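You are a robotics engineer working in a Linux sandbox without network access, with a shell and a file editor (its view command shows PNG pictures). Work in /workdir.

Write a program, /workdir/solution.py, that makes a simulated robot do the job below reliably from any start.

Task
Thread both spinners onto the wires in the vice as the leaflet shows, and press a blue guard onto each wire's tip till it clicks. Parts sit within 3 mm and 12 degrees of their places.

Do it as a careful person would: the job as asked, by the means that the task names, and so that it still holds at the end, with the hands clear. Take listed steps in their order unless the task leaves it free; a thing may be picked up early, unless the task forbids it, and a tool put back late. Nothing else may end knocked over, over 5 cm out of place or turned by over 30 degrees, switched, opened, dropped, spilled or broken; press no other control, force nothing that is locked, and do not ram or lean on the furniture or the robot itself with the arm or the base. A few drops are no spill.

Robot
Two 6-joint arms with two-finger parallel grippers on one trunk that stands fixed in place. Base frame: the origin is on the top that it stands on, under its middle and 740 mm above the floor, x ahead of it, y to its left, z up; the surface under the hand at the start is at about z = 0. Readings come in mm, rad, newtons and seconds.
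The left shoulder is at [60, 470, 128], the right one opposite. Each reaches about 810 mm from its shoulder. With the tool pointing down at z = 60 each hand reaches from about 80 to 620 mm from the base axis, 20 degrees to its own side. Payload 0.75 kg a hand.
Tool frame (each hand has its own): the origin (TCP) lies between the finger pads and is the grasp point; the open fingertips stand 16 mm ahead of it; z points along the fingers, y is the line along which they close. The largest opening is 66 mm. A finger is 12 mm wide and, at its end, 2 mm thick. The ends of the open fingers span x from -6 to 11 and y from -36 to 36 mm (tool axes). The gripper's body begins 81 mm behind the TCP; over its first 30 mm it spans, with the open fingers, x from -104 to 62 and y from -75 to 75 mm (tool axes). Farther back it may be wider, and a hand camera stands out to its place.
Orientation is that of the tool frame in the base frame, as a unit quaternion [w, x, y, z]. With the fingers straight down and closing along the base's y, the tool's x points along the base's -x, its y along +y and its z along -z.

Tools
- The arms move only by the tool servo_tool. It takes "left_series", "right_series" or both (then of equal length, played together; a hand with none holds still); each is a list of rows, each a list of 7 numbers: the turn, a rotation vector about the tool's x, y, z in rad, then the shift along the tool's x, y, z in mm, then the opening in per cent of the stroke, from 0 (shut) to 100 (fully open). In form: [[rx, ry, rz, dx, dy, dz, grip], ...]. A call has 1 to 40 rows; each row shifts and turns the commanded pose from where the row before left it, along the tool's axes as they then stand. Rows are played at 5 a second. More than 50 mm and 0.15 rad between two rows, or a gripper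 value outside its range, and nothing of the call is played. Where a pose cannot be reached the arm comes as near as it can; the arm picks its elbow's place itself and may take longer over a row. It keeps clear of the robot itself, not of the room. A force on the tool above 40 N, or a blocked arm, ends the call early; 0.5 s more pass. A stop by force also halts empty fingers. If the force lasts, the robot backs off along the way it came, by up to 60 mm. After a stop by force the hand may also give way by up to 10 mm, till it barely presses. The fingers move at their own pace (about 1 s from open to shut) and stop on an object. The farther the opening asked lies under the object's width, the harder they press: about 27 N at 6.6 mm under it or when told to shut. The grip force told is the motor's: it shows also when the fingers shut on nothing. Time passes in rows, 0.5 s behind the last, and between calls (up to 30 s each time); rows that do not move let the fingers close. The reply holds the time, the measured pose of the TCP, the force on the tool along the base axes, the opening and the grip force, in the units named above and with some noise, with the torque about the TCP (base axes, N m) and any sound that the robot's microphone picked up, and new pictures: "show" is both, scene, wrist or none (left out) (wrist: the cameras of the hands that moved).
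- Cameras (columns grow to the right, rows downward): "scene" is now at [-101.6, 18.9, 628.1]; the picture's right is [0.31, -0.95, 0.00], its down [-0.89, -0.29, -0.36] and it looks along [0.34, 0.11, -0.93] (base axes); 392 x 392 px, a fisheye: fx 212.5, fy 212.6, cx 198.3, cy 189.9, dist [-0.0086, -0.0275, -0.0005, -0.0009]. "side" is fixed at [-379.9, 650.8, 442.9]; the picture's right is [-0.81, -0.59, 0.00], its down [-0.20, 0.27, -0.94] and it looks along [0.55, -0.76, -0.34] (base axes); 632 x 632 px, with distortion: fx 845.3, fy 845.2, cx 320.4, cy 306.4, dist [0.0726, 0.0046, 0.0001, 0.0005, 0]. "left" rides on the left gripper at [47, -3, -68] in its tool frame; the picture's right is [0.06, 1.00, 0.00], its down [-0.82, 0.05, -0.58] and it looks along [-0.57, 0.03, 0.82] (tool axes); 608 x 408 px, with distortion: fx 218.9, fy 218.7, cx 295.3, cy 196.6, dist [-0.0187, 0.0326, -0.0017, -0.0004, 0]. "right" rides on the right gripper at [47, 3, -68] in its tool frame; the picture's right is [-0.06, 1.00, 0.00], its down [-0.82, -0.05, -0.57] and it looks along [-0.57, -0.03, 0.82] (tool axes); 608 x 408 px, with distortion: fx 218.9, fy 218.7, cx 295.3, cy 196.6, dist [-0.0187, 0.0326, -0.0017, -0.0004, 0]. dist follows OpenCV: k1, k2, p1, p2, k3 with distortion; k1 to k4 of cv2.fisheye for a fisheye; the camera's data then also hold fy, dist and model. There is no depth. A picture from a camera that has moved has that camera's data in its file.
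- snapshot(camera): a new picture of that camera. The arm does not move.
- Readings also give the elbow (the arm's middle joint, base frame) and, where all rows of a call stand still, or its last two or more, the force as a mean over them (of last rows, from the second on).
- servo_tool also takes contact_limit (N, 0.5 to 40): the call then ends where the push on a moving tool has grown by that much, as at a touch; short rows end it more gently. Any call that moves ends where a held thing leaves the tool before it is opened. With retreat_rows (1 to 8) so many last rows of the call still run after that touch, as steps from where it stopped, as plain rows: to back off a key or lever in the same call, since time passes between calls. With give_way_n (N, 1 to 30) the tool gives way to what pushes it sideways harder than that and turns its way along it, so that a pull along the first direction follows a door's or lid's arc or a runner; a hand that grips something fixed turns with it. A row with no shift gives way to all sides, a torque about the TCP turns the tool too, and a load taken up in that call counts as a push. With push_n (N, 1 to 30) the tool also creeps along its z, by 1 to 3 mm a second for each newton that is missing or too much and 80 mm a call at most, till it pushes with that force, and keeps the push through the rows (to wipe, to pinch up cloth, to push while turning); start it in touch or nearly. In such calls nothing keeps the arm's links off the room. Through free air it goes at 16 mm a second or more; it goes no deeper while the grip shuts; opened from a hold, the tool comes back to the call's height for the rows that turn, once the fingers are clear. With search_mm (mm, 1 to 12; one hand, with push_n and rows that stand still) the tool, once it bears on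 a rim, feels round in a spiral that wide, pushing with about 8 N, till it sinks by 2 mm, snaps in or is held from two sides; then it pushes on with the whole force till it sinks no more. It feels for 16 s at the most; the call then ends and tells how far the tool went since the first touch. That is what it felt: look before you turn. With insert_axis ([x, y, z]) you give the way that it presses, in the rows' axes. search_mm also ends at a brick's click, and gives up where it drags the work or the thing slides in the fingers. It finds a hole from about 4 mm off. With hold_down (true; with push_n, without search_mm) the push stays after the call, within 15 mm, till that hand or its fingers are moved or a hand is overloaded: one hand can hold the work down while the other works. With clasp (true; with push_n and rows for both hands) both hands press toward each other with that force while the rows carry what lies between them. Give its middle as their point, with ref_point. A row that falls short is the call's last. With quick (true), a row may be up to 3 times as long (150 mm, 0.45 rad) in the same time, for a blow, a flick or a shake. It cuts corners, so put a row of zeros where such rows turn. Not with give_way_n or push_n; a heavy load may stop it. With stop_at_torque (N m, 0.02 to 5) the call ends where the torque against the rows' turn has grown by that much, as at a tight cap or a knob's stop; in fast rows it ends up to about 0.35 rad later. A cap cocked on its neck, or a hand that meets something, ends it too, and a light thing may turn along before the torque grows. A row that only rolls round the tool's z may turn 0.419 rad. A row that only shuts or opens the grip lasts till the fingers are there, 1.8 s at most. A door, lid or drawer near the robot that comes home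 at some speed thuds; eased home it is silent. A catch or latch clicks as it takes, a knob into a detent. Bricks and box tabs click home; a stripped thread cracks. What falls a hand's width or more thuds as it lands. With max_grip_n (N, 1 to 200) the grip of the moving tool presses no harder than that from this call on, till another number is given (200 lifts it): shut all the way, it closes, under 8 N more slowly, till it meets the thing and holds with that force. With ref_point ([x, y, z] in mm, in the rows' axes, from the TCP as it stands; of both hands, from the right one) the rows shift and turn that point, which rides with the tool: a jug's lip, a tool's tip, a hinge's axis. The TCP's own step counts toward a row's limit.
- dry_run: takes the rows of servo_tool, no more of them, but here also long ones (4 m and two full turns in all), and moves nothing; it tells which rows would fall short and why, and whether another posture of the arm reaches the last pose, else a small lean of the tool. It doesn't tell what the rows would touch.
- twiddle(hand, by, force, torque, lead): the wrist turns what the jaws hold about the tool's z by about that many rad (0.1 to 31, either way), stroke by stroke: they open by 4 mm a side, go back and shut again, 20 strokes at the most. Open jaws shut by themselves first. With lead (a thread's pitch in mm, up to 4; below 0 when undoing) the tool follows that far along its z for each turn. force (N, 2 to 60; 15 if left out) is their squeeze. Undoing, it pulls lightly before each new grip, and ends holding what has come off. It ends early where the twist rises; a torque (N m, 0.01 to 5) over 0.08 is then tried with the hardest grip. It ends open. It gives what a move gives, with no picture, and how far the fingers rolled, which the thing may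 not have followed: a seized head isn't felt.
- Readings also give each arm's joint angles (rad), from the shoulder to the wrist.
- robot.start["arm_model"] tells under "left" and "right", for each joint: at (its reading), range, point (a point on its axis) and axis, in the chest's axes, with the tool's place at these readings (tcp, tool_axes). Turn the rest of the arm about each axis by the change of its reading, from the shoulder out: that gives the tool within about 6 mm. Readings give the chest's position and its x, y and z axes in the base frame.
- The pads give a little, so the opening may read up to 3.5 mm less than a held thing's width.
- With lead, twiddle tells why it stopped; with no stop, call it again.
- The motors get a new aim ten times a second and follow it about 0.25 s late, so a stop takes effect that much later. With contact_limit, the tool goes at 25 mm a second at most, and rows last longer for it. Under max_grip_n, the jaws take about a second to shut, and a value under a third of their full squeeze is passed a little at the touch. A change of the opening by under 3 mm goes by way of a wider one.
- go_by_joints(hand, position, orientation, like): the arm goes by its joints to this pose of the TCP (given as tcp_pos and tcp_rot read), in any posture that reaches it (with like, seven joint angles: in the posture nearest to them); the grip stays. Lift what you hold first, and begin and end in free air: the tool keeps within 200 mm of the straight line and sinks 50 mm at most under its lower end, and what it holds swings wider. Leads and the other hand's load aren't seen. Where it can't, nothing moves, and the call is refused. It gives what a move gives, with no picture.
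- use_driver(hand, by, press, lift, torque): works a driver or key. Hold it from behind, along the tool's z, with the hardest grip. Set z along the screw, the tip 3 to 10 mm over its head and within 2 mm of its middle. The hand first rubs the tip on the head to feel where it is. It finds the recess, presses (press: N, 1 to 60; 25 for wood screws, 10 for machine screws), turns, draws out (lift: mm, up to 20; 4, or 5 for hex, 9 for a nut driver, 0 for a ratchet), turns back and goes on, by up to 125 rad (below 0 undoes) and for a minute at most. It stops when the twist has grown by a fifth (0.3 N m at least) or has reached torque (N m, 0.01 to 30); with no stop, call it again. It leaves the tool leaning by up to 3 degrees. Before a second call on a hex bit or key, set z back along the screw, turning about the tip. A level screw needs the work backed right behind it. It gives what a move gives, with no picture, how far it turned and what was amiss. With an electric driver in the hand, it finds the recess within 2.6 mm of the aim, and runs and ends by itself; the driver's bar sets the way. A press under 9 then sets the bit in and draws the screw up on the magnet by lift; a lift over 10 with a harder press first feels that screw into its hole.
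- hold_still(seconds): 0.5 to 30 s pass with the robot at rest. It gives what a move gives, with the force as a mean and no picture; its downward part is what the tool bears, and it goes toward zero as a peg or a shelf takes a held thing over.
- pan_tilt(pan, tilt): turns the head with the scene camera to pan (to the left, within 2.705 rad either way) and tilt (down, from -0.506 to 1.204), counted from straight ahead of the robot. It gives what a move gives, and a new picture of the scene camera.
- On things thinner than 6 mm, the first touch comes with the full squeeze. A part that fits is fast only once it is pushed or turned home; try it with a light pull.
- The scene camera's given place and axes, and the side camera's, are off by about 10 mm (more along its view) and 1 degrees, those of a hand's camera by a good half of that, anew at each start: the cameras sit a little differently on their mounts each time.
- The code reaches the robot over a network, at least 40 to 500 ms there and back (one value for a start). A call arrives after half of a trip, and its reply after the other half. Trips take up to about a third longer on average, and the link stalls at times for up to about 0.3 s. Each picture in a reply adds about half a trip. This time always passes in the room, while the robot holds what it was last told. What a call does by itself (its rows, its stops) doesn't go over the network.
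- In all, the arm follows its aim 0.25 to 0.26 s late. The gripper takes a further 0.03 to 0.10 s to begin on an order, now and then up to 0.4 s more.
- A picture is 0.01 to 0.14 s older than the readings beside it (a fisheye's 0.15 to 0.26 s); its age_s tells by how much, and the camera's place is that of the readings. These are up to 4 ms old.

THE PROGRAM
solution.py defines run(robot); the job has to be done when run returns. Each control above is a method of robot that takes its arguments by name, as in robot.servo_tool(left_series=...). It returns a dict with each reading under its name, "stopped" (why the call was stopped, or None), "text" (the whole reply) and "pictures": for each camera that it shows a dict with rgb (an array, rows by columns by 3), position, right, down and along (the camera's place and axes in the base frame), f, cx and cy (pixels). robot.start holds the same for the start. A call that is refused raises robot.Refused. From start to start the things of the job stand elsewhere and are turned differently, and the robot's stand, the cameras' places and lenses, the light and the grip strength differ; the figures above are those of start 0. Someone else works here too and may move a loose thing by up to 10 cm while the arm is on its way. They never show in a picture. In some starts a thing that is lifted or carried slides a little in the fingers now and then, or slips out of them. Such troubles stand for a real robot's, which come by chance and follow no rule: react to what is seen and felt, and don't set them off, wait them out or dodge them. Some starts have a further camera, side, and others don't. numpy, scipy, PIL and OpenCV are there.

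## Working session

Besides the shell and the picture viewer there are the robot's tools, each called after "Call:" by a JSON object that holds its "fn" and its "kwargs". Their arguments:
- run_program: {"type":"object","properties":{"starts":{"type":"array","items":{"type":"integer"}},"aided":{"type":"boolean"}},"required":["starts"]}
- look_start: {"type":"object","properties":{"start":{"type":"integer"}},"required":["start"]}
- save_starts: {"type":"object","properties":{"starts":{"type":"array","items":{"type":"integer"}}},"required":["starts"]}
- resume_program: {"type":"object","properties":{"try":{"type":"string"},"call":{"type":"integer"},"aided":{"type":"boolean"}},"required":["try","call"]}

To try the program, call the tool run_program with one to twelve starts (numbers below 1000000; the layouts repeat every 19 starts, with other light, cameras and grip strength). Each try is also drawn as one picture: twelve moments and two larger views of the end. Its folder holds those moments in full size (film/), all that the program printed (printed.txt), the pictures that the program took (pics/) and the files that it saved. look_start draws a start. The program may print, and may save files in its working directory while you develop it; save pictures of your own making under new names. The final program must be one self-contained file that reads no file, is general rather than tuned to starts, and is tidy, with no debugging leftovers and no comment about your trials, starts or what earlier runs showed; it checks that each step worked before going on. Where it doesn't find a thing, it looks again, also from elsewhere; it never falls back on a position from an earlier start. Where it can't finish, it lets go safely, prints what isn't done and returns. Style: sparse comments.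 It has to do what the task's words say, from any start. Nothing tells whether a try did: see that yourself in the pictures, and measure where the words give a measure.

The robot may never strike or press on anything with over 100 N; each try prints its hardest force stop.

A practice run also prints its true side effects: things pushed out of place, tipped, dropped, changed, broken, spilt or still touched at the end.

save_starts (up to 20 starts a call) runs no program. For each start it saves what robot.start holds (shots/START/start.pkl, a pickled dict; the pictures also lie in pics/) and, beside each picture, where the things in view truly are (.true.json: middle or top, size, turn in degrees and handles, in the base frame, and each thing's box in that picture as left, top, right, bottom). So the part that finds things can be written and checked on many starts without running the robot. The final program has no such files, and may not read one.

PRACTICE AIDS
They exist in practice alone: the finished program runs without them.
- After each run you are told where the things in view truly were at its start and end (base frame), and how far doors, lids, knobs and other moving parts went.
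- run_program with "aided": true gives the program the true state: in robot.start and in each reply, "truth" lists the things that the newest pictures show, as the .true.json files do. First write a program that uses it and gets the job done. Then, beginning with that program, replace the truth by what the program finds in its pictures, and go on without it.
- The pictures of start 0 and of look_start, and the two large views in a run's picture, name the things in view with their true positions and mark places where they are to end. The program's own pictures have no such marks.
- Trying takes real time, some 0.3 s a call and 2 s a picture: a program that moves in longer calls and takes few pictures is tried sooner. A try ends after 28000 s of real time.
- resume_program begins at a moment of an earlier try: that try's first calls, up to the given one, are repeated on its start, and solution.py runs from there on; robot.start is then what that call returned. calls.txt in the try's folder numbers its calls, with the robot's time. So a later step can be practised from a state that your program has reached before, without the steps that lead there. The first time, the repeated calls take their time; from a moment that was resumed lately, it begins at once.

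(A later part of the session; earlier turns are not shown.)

```bash
cd /workdir && cat src/a_geom.py src/b_view.py src/c_arm.py src/d_kit.py
```

```text
"""Thread two fishing spinners on the wires of the vice and cap them with the blue guards."""
import re
from contextlib import contextmanager, suppress

import cv2
import numpy as np
from scipy.ndimage import median_filter
from scipy.spatial.transform import Rotation

EX, EY, EZ = np.eye(3)
DEG = np.pi / 180


class Trouble(Exception):
    """A step that didn't work and has to be planned anew."""


def rot(v):
    return cv2.Rodrigues(np.asarray(v, float))[0]


def rotvec(R):
    return Rotation.from_matrix(R).as_rotvec()


def unit(v):
    v = np.asarray(v, float)
    return v / (np.linalg.norm(v, axis=-1, keepdims=True) + 1e-12)


def across(vector, up=EZ):
    return np.linalg.norm(vector - (vector @ up) * up)


def frame(R=np.eye(3), p=(0, 0, 0)):
    T = np.eye(4)
    T[:3, :3], T[:3, 3] = R, p
    return T


def inverse(T):
    return frame(T[:3, :3].T, -T[:3, :3].T @ T[:3, 3])


def carry(T, points):
    return np.asarray(points, float) @ T[:3, :3].T + T[:3, 3]


def nudge(T, d):
    """T shifted by d[:3] and turned about its own origin by d[3:], both in the outer axes."""
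    return frame(rot(d[3:6]) @ T[:3, :3], T[:3, 3] + d[:3])


def gap(A, B):
    return np.r_[A[:3, 3] - B[:3, 3], rotvec(A[:3, :3] @ B[:3, :3].T)]


def turned(R, spread):
    """Covariance of a pose whose spreads are given along the axes R."""
    both = np.kron(np.eye(2), R)
    return both @ np.diag(np.square(spread)) @ both.T


def heading_of(T):
    return np.arctan2(T[1, 0], T[0, 0])


def tool_axes(heading, lean):
    """Tool pointing down with its camera toward `heading`; a positive lean lifts the camera's side."""
    return rot(EZ * heading) @ rot(-EY * lean) @ np.diag([1.0, -1.0, -1.0])


class View:
    """A picture with its lens and the camera's pose T in the kit's frame."""

    def __init__(self, picture, T):
        self.rgb = cv2.GaussianBlur(np.asarray(picture['rgb'], np.float32), (0, 0), 0.5)
        self.size = np.array(self.rgb.shape[1::-1])
        self.f = np.array([picture['f'], picture.get('fy', picture['f'])])
        self.c = np.array([picture['cx'], picture['cy']])
        self.dist = np.array(picture.get('dist', np.zeros(5)), float)
        self.fisheye = picture.get('model') == 'fisheye'
        self.T = T
        self.hidden = np.zeros(self.rgb.shape[:2], np.uint8)

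    @property
    def eye(self):
        return self.T[:3, 3]

    def local(self, points):
        return (np.asarray(points, float) - self.eye) @ self.T[:3, :3]

    def project(self, points):
        P, k = self.local(points), self.dist
        if self.fisheye:
            r = np.hypot(P[..., 0], P[..., 1]) + 1e-9
            a = np.arctan2(r, P[..., 2])
            return P[..., :2] * (a * np.polyval([*k[3::-1], 1], a * a) / r)[..., None] * self.f + self.c
        z = np.maximum(P[..., 2], np.hypot(P[..., 0], P[..., 1]) / 2.5 + 1e-6)
        x, y = P[..., 0] / z, P[..., 1] / z
        r2 = x * x + y * y
        g = 1 + r2 * (k[0] + r2 * (k[1] + r2 * k[4]))
        return np.stack([x * g + 2 * k[2] * x * y + k[3] * (r2 + 2 * x * x),
                         y * g + 2 * k[3] * x * y + k[2] * (r2 + 2 * y * y)], -1) * self.f + self.c

    def rays(self, pixels):
        K = np.array([[self.f[0], 0, self.c[0]], [0, self.f[1], self.c[1]], [0, 0, 1]])
        uv = np.asarray(pixels, float).reshape(-1, 1, 2)
        if self.fisheye:
            n = cv2.fisheye.undistortPoints(uv, K, self.dist)
        else:
            n = cv2.undistortPointsIter(uv, K, self.dist, None, None, (cv2.TERM_CRITERIA_COUNT, 20, 0))
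        return unit(np.c_[n[:, 0], np.ones(len(n))]) @ self.T[:3, :3].T

    def on_level(self, pixels, z):
        d = self.rays(pixels)
        return self.eye + d * ((z - self.eye[2]) / np.minimum(d[:, 2], -1e-3))[:, None]

    def shows(self, pixels, margin=3):
        uv = np.asarray(pixels)
        i = np.clip(np.round(uv), 0, self.size - 1).astype(int)
        return np.all((uv >= margin) & (uv <= self.size - 1 - margin), -1) & (self.hidden[i[..., 1], i[..., 0]] == 0)

    def hull(self, vertices):
        """Indices of the vertices that make up the outline of a convex body, clockwise in the picture."""
        P = self.local(vertices)
        return cv2.convexHull((P[:, :2] / np.maximum(P[:, 2:], 1)).astype(np.float32), returnPoints=False)[:, 0]

    def paint(self, mask, vertices, margin=0):
        ring = vertices[self.hull(vertices)]
        ring = np.linspace(ring, np.roll(ring, -1, 0), 6, endpoint=False, axis=1).reshape(-1, 3)
        polygon = [np.round(self.project(ring) * 16).astype(np.int32)]
        cv2.fillPoly(mask, polygon, 1, shift=4)
        if margin:
            cv2.polylines(mask, polygon, True, 1, 2 * margin, shift=4)
        return mask


def sample(image, pixels):
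    uv = np.asarray(pixels, np.float32)
    flat = uv.reshape(-1, uv.shape[-2], 2) if uv.ndim > 2 else uv[None]
    out = cv2.remap(image, flat, None, cv2.INTER_LINEAR, borderMode=cv2.BORDER_REPLICATE)
    return out.reshape(uv.shape[:-1] + image.shape[2:])


def camera_frame(picture):
    axes = np.array([picture['right'], picture['down'], picture['along']], float).T
    return frame(Rotation.from_matrix(axes).as_matrix(), picture['position'])


def ramp(x, low, high):
    return np.clip((x - low) / (high - low), 0, 1)


def outline(view, vertices, spacing=2.0):
    """Points and tangents along the outline of a convex body."""
    ring = vertices[view.hull(vertices)]
    ring = np.vstack([ring, ring[:1]])
    along = np.r_[0, np.cumsum(np.linalg.norm(np.diff(view.project(ring), axis=0), axis=1) + 1e-6)]
    at = np.linspace(0, along[-1], int(np.clip(along[-1] / spacing, 8, 300)), endpoint=False)
    i = np.searchsorted(along, at, 'right') - 1
    side = ring[i + 1] - ring[i]
    return ring[i] + side * ((at - along[i]) / (along[i + 1] - along[i]))[:, None], unit(side)


def line(a, b, spacing):
    count = int(np.linalg.norm(np.subtract(b, a)) / spacing) + 1
    points = np.linspace(a, b, 2 * count + 1)[1::2]
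    return points, np.tile(unit(np.subtract(b, a)), (count, 1))


class Edges:
    """Steps in a picture across outline points (inside on the tangent's right), rated by cue(inner, outer)."""

    def __init__(self, view, points, tangents, cue, reach, weight=1.0):
        uv = view.project(points)
        seen = view.shows(uv)
        self.points, uv = points[seen], uv[seen]
        self.count, self.weight, self.uv = len(uv), weight, uv
        if not self.count:
            return
        along = unit(view.project(self.points + 0.05 * tangents[seen]) - uv)
        self.normal = along[:, ::-1] * [1, -1]
        self.slope = np.einsum('nij,nj->ni', view.project(self.points[:, None] + 0.05 * np.eye(3)) - uv[:, None],
                               self.normal) / 0.05
        steps = np.arange(-reach - 2, reach + 2.1, 0.5)
        across = uv[:, None] + steps[:, None] * self.normal[:, None]
        colour = sum(sample(view.rgb, across + k * along[:, None]) for k in (-0.8, 0, 0.8)) / 3
        rise = np.linalg.norm(colour[:, 2:] - colour[:, :-2], axis=-1)[:, 2:-2]
        before, here, after = rise[:, :-2], rise[:, 1:-1], rise[:, 2:]
        peak = (here > before) & (here >= after) & view.shows(across[:, 4:-4], 2)
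        self.offset = steps[4:-4] + 0.25 * (before - after) / np.minimum(before + after - 2 * here, -1e-6) * peak
        inner, outer = np.log(colour[:, :-8] + 12), np.log(colour[:, 8:] + 12)
        sharp = here / (np.linalg.norm(colour[:, 4:-4], axis=-1) + 40)
        self.strength = peak * ramp(sharp, 0.015, 0.09) * cue(inner, outer)
        best = np.argsort(-self.strength, axis=1)[:, :6]
        self.offset, self.strength = (np.take_along_axis(a, best, 1) for a in (self.offset, self.strength))

    def motion(self, centre):
        """Change of the offsets when the points shift, and turn about the centre."""
        return np.hstack([self.slope, np.cross(self.points - centre, self.slope)])


def settle(groups, rates, start, stiffness, widths):
    """Step that lays the outlines on their edges, against a prior that is `start` away; also its information and fit."""
    J = np.vstack(rates)
    offset, strength = np.vstack([g.offset for g in groups]), np.vstack([g.strength for g in groups])
    weight = np.concatenate([np.full(g.count, g.weight) for g in groups])
    step = np.zeros(J.shape[1])
    for width in widths:
        near = strength * np.exp(-0.5 * ((offset - (J @ step)[:, None]) / width) ** 2)
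        total = near.sum(1)
        w = weight * total / (total + 0.15) / (1.5 * width) ** 2
        information = J.T @ (J * w[:, None])
        step = np.linalg.solve(information + stiffness, J.T @ (w * (near * offset).sum(1) / (total + 1e-9)) + stiffness @ start)
    return step, information, near.max(1)


def narrowing(reach):
    return np.geomspace(max(reach / 2, 0.8), max(reach / 8, 0.7), 7)


UPPER, FOREARM, HAND = np.array([59.55, 0, 300]), 300, 200
LOW = np.array([-2.6, -0.9, 0.4, -2.9, 0.25, -2.97])
HIGH = np.array([2.6, 1.17, 2.9, 2.9, 2.13, 2.97])
FRICTION = np.array([4.5, 12, 11, 4.5, 4.5, 6]) / 1000
OPEN, FINGERTIP, PINCH = 66.0, 15.2, np.array([3.2, 0, 11.5])


def spin(axis, angle):
    c, s = np.cos(angle), np.sin(angle)
    i, j = (axis + 1) % 3, (axis + 2) % 3
    R = np.zeros(np.shape(angle) + (3, 3))
    R[..., axis, axis], R[..., i, i], R[..., j, j], R[..., j, i], R[..., i, j] = 1, c, c, s, -s
    return R


def links(q):
    """Axes of the six links and the places of elbow, wrist and TCP from the shoulder, for one posture or many."""
    axes = [spin(2, q[..., 0])]
    for j, axis in enumerate((1, 1, 2, 1, 2), 1):
        axes.append(axes[-1] @ spin(axis, q[..., j]))
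    elbow = axes[1] @ UPPER
    wrist = elbow + FOREARM * axes[2][..., 2]
    return axes, elbow, wrist, wrist + HAND * axes[5][..., 2]


def forward(q):
    axes, _, _, tcp = links(q)
    return frame(axes[5], tcp)


def jacobian(q):
    axes, elbow, wrist, tcp = links(q)
    turn = np.array([R[:, axis] for R, axis in zip(axes, (2, 1, 1, 2, 1, 2))])
    lever = tcp - np.array([0 * tcp, 0 * tcp, elbow, wrist, wrist, wrist])
    return np.vstack([np.cross(turn, lever).T, turn.T])


def backward(T):
    """The elbow-up posture for a pose of the TCP from the shoulder; None if it is out of reach."""
    w = T[:3, 3] - HAND * T[:3, 2]
    reach, upper, crank = np.linalg.norm(w), np.linalg.norm(UPPER), np.arctan2(UPPER[0], UPPER[2])
    if not 100 < reach < upper + FOREARM - 1:
        return None
    pan = np.arctan2(w[1], w[0])
    lift = np.arctan2(np.hypot(*w[:2]), w[2]) - np.arccos((upper ** 2 + reach ** 2 - FOREARM ** 2) / (2 * upper * reach))
    bend = np.pi - np.arccos((upper ** 2 + FOREARM ** 2 - reach ** 2) / (2 * upper * FOREARM))
    R = (spin(2, pan) @ spin(1, lift + bend)).T @ T[:3, :3]
    return np.array([pan, lift - crank, bend + crank, np.arctan2(R[1, 2], R[0, 2]),
                     np.arccos(np.clip(R[2, 2], -1, 1)), np.arctan2(R[2, 1], -R[2, 0])])


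def hand_balls(opening):
    """Spheres (x, y, z, radius) that cover the gripper, in its tool frame."""
    balls = [[0, 0, -92, 22], [-8, 0, -118, 38], [-50, 0, -118, 22], [-85, 0, -113, 32], [52, 0, -80, 17],
             [30, 0, -110, 25], [0, 0, -160, 40], [0, 0, -200, 42]]
    for side in (-1, 1):
        balls += [[0, side * y, -90, 21] for y in (30, 62)]
        balls += [[x, side * (opening / 2 + y), z, r] for x, y, z, r in (
            (0, 1.3, 13.2, 2), (3.3, 1.3, 13.2, 2), (6.6, 1.3, 13.2, 2), (-0.5, 3, 7, 4), (6.5, 3, 7, 4),
            (-2.5, 5, -1, 5.5), (7, 5, -1, 5.5), (-5, 8, -12, 8), (7, 8, -12, 8), (0, 14, -30, 19),
            (0, 22, -50, 27), (0, 22, -72, 24))]
    return np.array(balls, float)


def stride(postures, pace=1.0):
    """Postures along straight lines in joint space, no farther apart than a row may go."""
    out = [postures[0]]
    for a, b in zip(postures, postures[1:]):
        axes, _, _, tcp = links(np.linspace(a, b, 9))
        turn = np.linalg.norm(np.diff(axes[5], axis=0), axis=(1, 2)).max() / np.sqrt(2)
        need = 8 * max(np.linalg.norm(np.diff(tcp, axis=0), axis=1).max() / 44, turn / 0.135)
        out += list(np.linspace(a, b, int(max(need, np.abs(b - a).max() / 0.16) / pace) + 2)[1:])
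    return np.array(out)


def finger(side, opening):
    """Corners of a finger's tapering end, and of the block at its root."""
    tip = np.array([[8.3, 0, 0], [-1.6, 0, 0], [-1.6, 1.7, 0], [8.3, 1.7, 0]]) + FINGERTIP * EZ
    taper = np.array([[0.2, 0.1, -1], [-0.36, 0.1, -1], [-0.36, 0.44, -1], [0.2, 0.44, -1]])
    root = [(x, y, z) for x in (-26, 20) for y, z in ((4, -33), (36, -38), (4, -62), (50, -62))]
    return [(np.array(p) + [0, opening / 2, 0]) * [1, side, 1] for p in (np.vstack([tip, tip + 62 * taper]), root)]


def fit_mount(view, mount):
    """The camera's pose on the gripper, from the outline of the open fingers."""
    sides = []
    for side in (-1, 1):
        c = finger(side, OPEN)[0]
        for a, b in ((c[3] + (c[7] - c[3]) * 0.5, c[3]), (c[0], c[1]), (c[1], c[1] + (c[5] - c[1]) * 0.5)):
            points, tangents = line(a + unit(b - a), b - unit(b - a), 0.8)
            sides.append((points, -side * tangents))
    view.T = mount
    for reach in (40, 30, 16, 8, 4, 3):
        edges = Edges(view, *map(np.vstack, zip(*sides)), dark_to_light, reach)
        step, _, fit = settle([edges], [-edges.motion(view.eye)], gap(mount, view.T),
                              np.diag(np.array([4, 4, 4, 0.004, 0.004, 0.004]) ** -2.0), narrowing(reach))
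        view.T = nudge(view.T, step)
    return view.T, fit.mean()


BOARD, BOARD_TOP = np.array([104.6, 309.7]), 9
VICE, VICE_TOP = np.array([[-84.6, -84.5], [-15.6, 84.5]]), 37.4
PEGS = np.array([(u, v) for u in (-29, 23, 75) for v in (-140, 140, 200)]
                + [(-29, -200), (23, -200), (23, -260), (75, -225), (23, 260), (75, 260)], float)
BEAD_Z, COLLET_TOP = 22, 67


def lathe(profile, count=24):
    """Vertices of a body turned about z from (radius, height) pairs."""
    a = np.arange(count) * 2 * np.pi / count
    return np.vstack([np.c_[r * np.cos(a), r * np.sin(a), np.full(count, z)] for r, z in profile])


BEAD = lathe([(np.sqrt(6.35 ** 2 - z * z), z) for z in np.linspace(-5, 5, 9)])
COLLAR = lathe([(12, 39.5), (12, 45)], 32)
WIRES = {'long': np.array([-50, 50, 193.0]), 'short': np.array([-50, -50, 173.3])}


def warmth(c):
    return c[..., 0] - c[..., 2]


def any_step(inner, outer):
    return ramp(np.linalg.norm(inner - outer, axis=-1), 0.08, 0.35)


def wood_to_bench(inner, outer):
    return ramp(warmth(inner) - warmth(outer), 0.1, 0.3) * ramp(outer[..., 2] - inner[..., 2], -0.3, -0.1)


def top_to_side(inner, outer):
    return ramp(inner[..., 0] - outer[..., 0], 0.1, 0.3) * ramp(warmth(inner), 0.35, 0.55)


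def vice_to_wood(inner, outer):
    return ramp(outer[..., 0] - inner[..., 0], 0.3, 0.6) * ramp(warmth(outer) - warmth(inner), 0.0, 0.2)


def dark_to_light(inner, outer):
    return ramp((outer - inner).mean(-1), 0.15, 0.5) * ramp(inner.mean(-1), 4.7, 4.3)


def tinted(channel):
    def cue(inner, outer):
        step = inner - outer
        return ramp(step[..., channel] - step.mean(-1), 0.04, 0.15)
    return cue


def top_sides(view, low, high, z):
    """The four top edges of a box, each with whether the side below it faces the camera."""
    corners = np.array([[low[0], low[1], z], [low[0], high[1], z], [high[0], high[1], z], [high[0], low[1], z]], float)
    for a, b in zip(corners, np.roll(corners, -1, 0)):
        yield a, b, np.cross(EZ, b - a) @ (view.eye - a) > 0


def landmarks(view, reach, beads):
    groups = []
    for a, b, facing in top_sides(view, -BOARD, BOARD, BOARD_TOP):
        groups.append(Edges(view, *line(a, b, 4), top_to_side if facing else wood_to_bench, reach, 0.5 if facing else 1))
    for a, b, facing in top_sides(view, *VICE, VICE_TOP):
        if not facing:
            groups.append(Edges(view, *line(a + 4 * unit(b - a), b - 4 * unit(b - a), 3), vice_to_wood, reach))
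        elif reach > 8:
            groups.append(Edges(view, *line(a - 28 * EZ, b - 28 * EZ, 3), vice_to_wood, reach))
    for channel, tip in enumerate(WIRES.values()):
        groups.append(Edges(view, *outline(view, COLLAR + tip * [1, 1, 0]), tinted(channel), reach))
    if reach < 8:
        groups += [Edges(view, *outline(view, BEAD + place), any_step, reach) for place in beads]
    return [g for g in groups if g.count]


def locate(view, stiffness, reaches, beads=()):
    """Correct the camera's pose by the kit's edges; gives the information gained and the number of matches."""
    guess, information, matched = view.T, np.zeros((6, 6)), 0
    for reach in reaches:
        groups = landmarks(view, reach, beads)
        if groups:
            step, information, fit = settle(groups, [-g.motion(view.eye) for g in groups], gap(guess, view.T),
                                            stiffness, narrowing(reach))
            view.T, matched = nudge(view.T, step), fit.sum()
    return information, matched


def find_kit(picture):
    """The robot's base frame as seen from the kit, by the head camera; None if the board doesn't show."""
    view, cell, best, found = View(picture, camera_frame(picture)), 5, 0.4, None
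    u, v = np.mgrid[-150:151:cell, -355:356:cell]
    pattern = np.where((abs(u) < BOARD[0]) & (abs(v) < BOARD[1]), 1, -1).astype(np.float32)
    pattern[(u > VICE[0, 0]) & (u < VICE[1, 0]) & (abs(v) < VICE[1, 1])] = -1.5
    u, v = np.mgrid[-330:331:cell, -600:601:cell]
    for yaw in np.arange(-24, 25, 2) * DEG:
        trial = frame(rot(EZ * yaw), [280, 0, 0])
        colour = np.log(sample(view.rgb, view.project(carry(trial, np.dstack([u, v, 0 * u + BOARD_TOP])))) + 12)
        match = cv2.matchTemplate(warmth(colour) + 0.5 * colour[..., 0], pattern, cv2.TM_CCOEFF_NORMED)
        _, score, _, (j, i) = cv2.minMaxLoc(match)
        if score > best:
            best, found = score, trial @ frame(p=[u[i, j] + 150, v[i, j] + 355, 0])
    if found is None:
        return None
    head = view.T
    view.T = inverse(found) @ head
    locate(view, np.diag(np.array([12, 12, 12, 0.02, 0.02, 0.03]) ** -2.0), (10, 5, 3))
    kit = head @ inverse(view.T)
    return inverse(frame(rot(EZ * rotvec(kit[:3, :3])[2]), kit[:3, 3] * [1, 1, 0]))
```

```bash
cd /workdir && cat src/e_parts.py src/f_room.py
```

```text
class Shape:
    """A kind of part about its middle, the bore along z: convex pieces, the ends that show a hole, and other rings."""

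    def __init__(self, profile, polar=False, holes=(-1, 1), creases=(), wings=False):
        self.profile, self.polar, self.holes, self.creases, self.wings = np.array(profile, float), polar, holes, creases, wings
        self.radius, self.half = self.profile.max(0)
        self.pieces = [lathe(profile, 32)]
        inset = max(self.half - 0.7 * self.radius, 0)
        self.rods = [(-inset * EZ, inset * EZ, self.radius + 0.3)]
        if wings:
            x = [4.5, 7, 10, 13, 16, 19, 21.5, 23.5, 24.4]
            wide = [1.7, 3.6, 5.2, 6.05, 6.46, 6.2, 5.1, 3, 0.5]
            wing = carry(frame(rot(EX * PITCH)), [(a, s * b, z) for a, b in zip(x, wide) for s in (-1, 1) for z in (-0.4, 0.4)])
            self.pieces += [wing, wing * [-1, -1, 1]]
            self.rods += [(s * 14 * EX, s * 19 * EX, 5.6) for s in (-1, 1)] + [(-12 * EX, 12 * EX, 3)]
        self.vertices = np.vstack(self.pieces)

    def resting(self, R, place):
        return frame(R, [*place[:2], floor_at(place) - (self.vertices @ R[2]).min()])

    def attitudes(self, headings):
        """The ways in which it may rest on a level surface."""
        if self.wings:
            return [rot(EZ * h) @ rot(EX * roll) for h in headings for roll in (0, 0.6, -0.6, 1.6)]
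        tilts = (1.75, -1.75) if self.polar else (1.57,) if self.half > self.radius else (0.8, 1.57, 2.35)
        return [np.eye(3), rot(EX * np.pi)][:1 + self.polar] + [rot(EZ * h) @ rot(EY * t) for h in headings for t in tilts]


def barrel(half):
    return Shape([(6.95 - 2.7 * t * t, half * t) for t in np.linspace(-1, 1, 9)])


PITCH, BORE = 0.585, 2.7
SHAPES = {'bead': Shape([(np.sqrt(6.4 ** 2 - z * z), z) for z in np.linspace(-5, 5, 9)], creases=[(1.7, -3.5), (1.7, 3.5)]),
          'sleeve': Shape([(4.6, -9), (5, -8.5), (5, 8.5), (4.6, 9)]), 'brass body': barrel(13), 'silver body': barrel(10),
          'bell': Shape([(8.8, -6.5), (8.8, -4), (8.5, -1), (7.6, 2), (6.1, 4.7), (4, 6.5)], polar=True),
          'blade': Shape([(4.65, -6), (4.65, 6)], wings=True),
          'guard': Shape([(5.7, -8), (6, 0), (6, 5), (3.7, 8)], polar=True, holes=(-1,), creases=[(6, 4.9)])}
HUES = {'red': (1.15, 0.35), 'orange': (0.92, 1.16), 'yellow': (0.31, 1.7), 'brass': (0.41, 1.15), 'green': (-0.3, 0.8),
        'blue': (-0.22, -0.4), 'white': (0.17, 0.25), 'black': (0.25, 0.33), 'silver': (0.21, 0.33)}
LEAFLET = [('red sleeve', 'green sleeve'), ('black bead', 'white bead'), ('brass body', 'silver body'),
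           ('yellow bead', 'orange bead'), ('brass bell', 'yellow bead'), ('red bead', 'brass blade'),
           ('silver blade', 'black bead'), ('red bead', 'blue guard'), ('blue guard',)]


def hue(colour):
    return colour[..., :2] - colour[..., 1:]


def upright(T):
    return abs(T[2, 2]) > 0.99


def squared(grip, half):
    """A grip as it will be once the wire has rolled the part straight between the pads, about its lower hole."""
    bore = grip[:3, 2]
    R = rot(unit(np.cross(bore, bore * [1, 0, 1])) * np.arcsin(abs(bore[1]))) @ grip[:3, :3]
    return frame(R, carry(grip, -half * EZ) + half * R[:, 2])


class Part:
    """T is its pose in the kit's frame while it rests, `grip` its pose in the tool frame while it is held."""

    def __init__(self, name):
        self.name, (self.colour, self.kind) = name, name.split()
        self.shape = SHAPES.get(name) or SHAPES[self.kind]
        self.T, self.grip, self.taken, self.on_peg = None, None, None, False
        self.views, self.last_seen, self.inspected, self.lay = [], np.zeros(3), False, np.eye(3)

    def rods(self):
        return [(carry(self.T, a), carry(self.T, b), r) for a, b, r in self.shape.rods]

    def balls(self):
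        return np.array([[*carry(self.grip, p), r] for a, b, r in self.shape.rods for p in np.linspace(a, b, 3)])

    def cue(self, inner, outer):
        step = ramp(np.linalg.norm(inner - outer, axis=-1), 0.05, 0.25)
        if self.colour == 'silver' or self.colour in ('white', 'black') and self.grip is not None:
            return step
        if self.colour == 'black':
            return ramp((outer - inner).mean(-1), 0.08, 0.35)
        if self.colour == 'white':
            return np.maximum(ramp((inner - outer)[..., 2], 0.03, 0.2), 0.3 * step)
        toward = (unit(HUES[self.colour] - hue(outer)) * hue(inner - outer)).sum(-1)
        return np.maximum(ramp(toward, 0.03, 0.22), 0.2 * step)

    def edges(self, view, T, reach):
        pieces, groups = [carry(T, piece) for piece in self.shape.pieces], []
        rings = [view.project(piece[view.hull(piece)]) for piece in pieces] if self.shape.wings else []
        for i, piece in enumerate(pieces):
            points, tangents = outline(view, piece, 1.5)
            free = np.ones(len(points), bool)
            for ring in rings[:i] + rings[i + 1:]:
                side, to = np.roll(ring, -1, 0) - ring, view.project(points)[:, None] - ring
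                free &= (side[:, 0] * to[..., 1] - side[:, 1] * to[..., 0]).min(1) < 0
            groups.append(Edges(view, points[free], tangents[free], self.cue, reach))
        distance = np.linalg.norm(view.eye - T[:3, 3])
        close, circle = distance < 135, lathe([(1, 0)], 20 if distance < 135 else 10) @ T[:3, :3].T
        for end, face in zip((-1, 1), self.shape.profile[[0, -1]]):
            normal = end * T[:3, 2]
            facing = unit(view.eye - carry(T, face[1] * EZ)) @ normal
            rims = [(BORE, face[1])] * (end in self.shape.holes) + [face] * bool(close or self.colour in ('silver', 'brass'))
            rims += [(r, z) for r, z in self.shape.creases if z * end > 0 and facing > 0.75 and distance < 170]
            if reach <= 4 and facing > 0.35:
                groups += [Edges(view, carry(T, z * EZ) + r * circle, np.cross(circle, normal), any_step, min(reach, 3))
                           for r, z in rims]
        return [g for g in groups if g.count]

    def fit(self, views, guess, spread, reaches, T=None):
        """The pose that lays the part on its edges in the views, the share of them that match, and its covariance."""
        stiffness = np.linalg.inv(spread) if np.ndim(spread) == 2 else np.diag(np.asarray(spread, float) ** -2)
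        T, share, information = guess if T is None else T, 0, 0
        for reach in reaches:
            groups = [g for view in views for g in self.edges(view, T, reach)]
            if sum(g.count for g in groups) < 12:
                return T, 0, np.linalg.inv(stiffness)
            step, information, match = settle(groups, [g.motion(T[:3, 3]) for g in groups], gap(guess, T), stiffness,
                                              narrowing(reach))
            T, share = nudge(T, step), match.mean()
        return T, share, np.linalg.inv(stiffness + information)

    def lose(self, reason):
        self.T, self.grip, self.on_peg = None, None, False
        raise Trouble('the %s %s' % (self.name, reason))

    def recheck(self, view, loose):
        """The pose of the resting part as this picture has it."""
        T, share, _ = self.fit([view], self.T, [loose, loose, 0.3, 0.01, 0.01, 0.02], (10, 6, 4, 3))
        note('recheck', self.name, share, gap(T, self.T), int(view.matched))
        if share < 0.28:
            self.lose('is no longer where it was')
        return T

    def in_hand(self, view, knocked=False):
        """The pose of the held part from the holder's picture; it may have slid, and a bead or a knocked part turned."""
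        view.hidden[:] = 0
        expected, closing = view.tool @ self.taken, view.tool[:3, 1]
        side = unit(np.cross(closing, expected[:3, 3] - view.eye))
        axes = np.c_[side, closing, np.cross(side, closing)]

        def best(spread, reaches, starts):
            return max((self.fit([view], expected, turned(axes, spread), reaches, nudge(expected, np.kron(np.eye(2), axes) @ start))
                        for start in np.array(starts, float)), key=lambda found: found[1])[:2]

        T, share = best([0.6, 0.3, 0.6, 0.02, 0.04, 0.02], (4, 4, 3), [np.zeros(6)])
        note('held', self.name, share, gap(inverse(view.tool) @ T, self.taken), int(view.matched))
        others = [(*best([3, 0.4, 2, 0.02, 0.03, 0.02], (8, 4, 4, 3), [[x, 0, 0, 0, 0, 0] for x in (0, -3, 3, -6, 6)]), 0.1)]
        if self.kind == 'bead':
            rolls = [[0, 0, 0, a, b, 0] for a in np.linspace(-0.45, 0.45, 7) for b in (0, -0.3, 0.3)[:1 + 2 * knocked]]
            others.append((*best([1, 0.3, 0.7, 0.3, 0.25 if knocked else 0.04, 0.1], (4, 3, 3), rolls), 0.02))
        else:
            turns = [[x, 0, 0, 0, b, 0] for x in (0, -2.5, 2.5) for b in (0, -0.2, 0.2, -0.4, 0.4)]
            others.append((*best([2.5, 0.4, 1.5, 0.03, 0.25, 0.03], (4, 4, 3, 3), turns), 0.06 if knocked else 0.2))
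        moved, better, handicap = max(others, key=lambda other: other[1] - other[2])
        if better - handicap > share:
            note('  SLID', better, handicap, gap(inverse(view.tool) @ moved, self.taken))
            T, self.taken = moved, inverse(view.tool) @ moved
        self.grip = inverse(view.tool) @ T
        return T

    def tint(self, views, T):
        """The colour that the views show where the part would be."""
        colours = [np.zeros((0, 3))]
        for view in views:
            inside = np.zeros_like(view.hidden)
            for piece in self.shape.pieces:
                view.paint(inside, carry(T, piece))
            colours.append(view.rgb[(cv2.erode(inside, None) > 0) & (view.hidden == 0)])
        colours = np.vstack(colours)
        return np.log(np.median(colours, 0) + 12) if len(colours) else np.zeros(3)

    def takes(self, colour):
        """Whether a colour can be this part's."""
        off = {name: np.linalg.norm((hue(colour) - h) * [1.5, 1]) for name, h in HUES.items()}
        return off[self.colour] < min(off.values()) + (0.3 if self.colour in ('brass', 'yellow') else 0.15)

    def rest(self, views, starts, reaches, loose=4.0):
        """The best of some resting poses, fitted to the views, with its share of matching edges."""
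        found = []
        for T in starts:
            level = upright(T)
            spread = [loose, loose, 0.4, 0.01, 0.01, 0.3 if self.shape.wings else 0.01] if level else [loose, loose, 1.5, 0.2, 0.2, 0.3]
            for _ in range(1 + level):
                T, share, _ = self.fit(views, T, spread, reaches)
            found.append((T, share + 0.03 * (level and T[2, 2] > 0)))
        note('  rest', self.name, [(round(float(f[1]), 2), int(np.degrees(np.arccos(np.clip(f[0][2, 2], -1, 1))))) for f in sorted(found, key=lambda f: -f[1])[:4]]) if loose < 4 else 0
        return max(found, key=lambda f: f[1])

    def examine(self, views):
        """How the part rests, from new close views; tried from all its attitudes, and once more if that moves it."""
        T, shape = self.T, self.shape
        for _ in range(3):
            headings = heading_of(T) + np.array([0, -0.25, 0.25]) if shape.wings else np.arange(6) * np.pi / 6
            starts = [T] + [shape.resting(R, T[:3, 3]) for R in shape.attitudes(headings)]
            T, share = self.rest((views + self.views)[:4], starts, (8, 4, 3, 3), 2)
            if np.linalg.norm((T - starts[0])[:3, 3]) < 1.5:
                break
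        return T, share


def to_rods(points, a, b, radius):
    """Distance from each point to the nearest of some capsules."""
    d = b - a
    length = (d * d).sum(-1) + 1e-9
    along = points @ d.T - (a * d).sum(-1)
    t = np.clip(along / length, 0, 1)
    square = (points * points).sum(-1)[..., None] - 2 * points @ a.T + (a * a).sum(-1) - t * (2 * along - t * length)
    return (np.sqrt(np.maximum(square, 0)) - radius).min(-1)


def to_box(points, low, high):
    return np.linalg.norm(points - np.clip(points, low, high), axis=-1)


def floor_at(point):
    if np.all((point[:2] > VICE[0]) & (point[:2] < VICE[1])):
        return VICE_TOP + 1
    return BOARD_TOP if np.all(np.abs(point[:2]) < BOARD) else 0


def askew(T):
    """How far a blade is turned from lying along the vice."""
    return heading_of(T) % np.pi - np.pi / 2


class Wire:
    def __init__(self, name):
        self.name, self.tip, self.stack = name, WIRES[name], []

    def seat(self, part):
        """The height of the part's middle when it is in its place."""
        below = self.stack[:self.stack.index(part)] if part in self.stack else self.stack
        return self.tip[2] if part.kind == 'guard' else COLLET_TOP + sum(2 * p.shape.half for p in below) + part.shape.half

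    def at(self, z, R=np.eye(3)):
        return frame(R, [*self.tip[:2], z])

    def rods(self):
        return [(self.at(60)[:3, 3], self.tip - EZ, 1.2)]


class Room:
    """What the arms must keep clear of, in the kit's frame."""

    def __init__(self, base, parts):
        self.base, self.parts, self.wires = base, parts, [Wire(name) for name in WIRES]
        self.leaflet, self.sounds = np.array([160.0, 0.0]), []

    def clicked(self):
        """A guard snaps as it takes and pops as it is pulled off."""
        return self.sounds[-1:] == ['snap']

    def rods(self, skip, fixed):
        rods = [([u, v, 9], [u, v, 13], 4.5) for u, v in PEGS] + [([u, v, 9], [u, v, 25], 1) for u, v in PEGS]
        rods += [([u, v, 38], [u, v, 56], 10.5) for u, v, _ in WIRES.values()]
        mast = ((0, 0, 0), (0, 0, 28), 54), ((0, 0, 40), (0, 0, 84), 35), ((0, 0, 90), (-125, 0, 600), 20)
        columns = [((60, y, 38), (60, y, 42), 126) for y in (-470, 470)]
        rods += [(carry(self.base, a), carry(self.base, b), r) for a, b, r in (*mast, *columns)]
        things = self.wires + [part for part in self.parts if part.T is not None and not fixed]
        rods += [rod for thing in things if thing not in skip for rod in thing.rods()]
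        return [np.array(column, float) for column in zip(*rods)]

    def distance(self, points, skip=(), fixed=False):
        u, v, z = np.moveaxis(points, -1, 0)
        ahead = self.leaflet[0] + self.leaflet[1] * v - u
        boxes = (([*-BOARD, -9], [*BOARD, BOARD_TOP]), ([*VICE[0], 0], [*VICE[1], VICE_TOP + 1]),
                 ([185, -620, 0], [500, -262, 100]), ([185, 232, 0], [500, 620, 85]),
                 ([50, -620, 0], [175, -465, 40]), ([55, 445, 0], [175, 620, 40]))
        return np.min([z, v + 600, 480 - u, 640 - z, to_rods(points, *self.rods(skip, fixed)),
                       *(to_box(points, *box) for box in boxes),
                       np.max([0.89 * ahead + 0.45 * z, z - 270, v - 220, -245 - v], 0)], 0)
```

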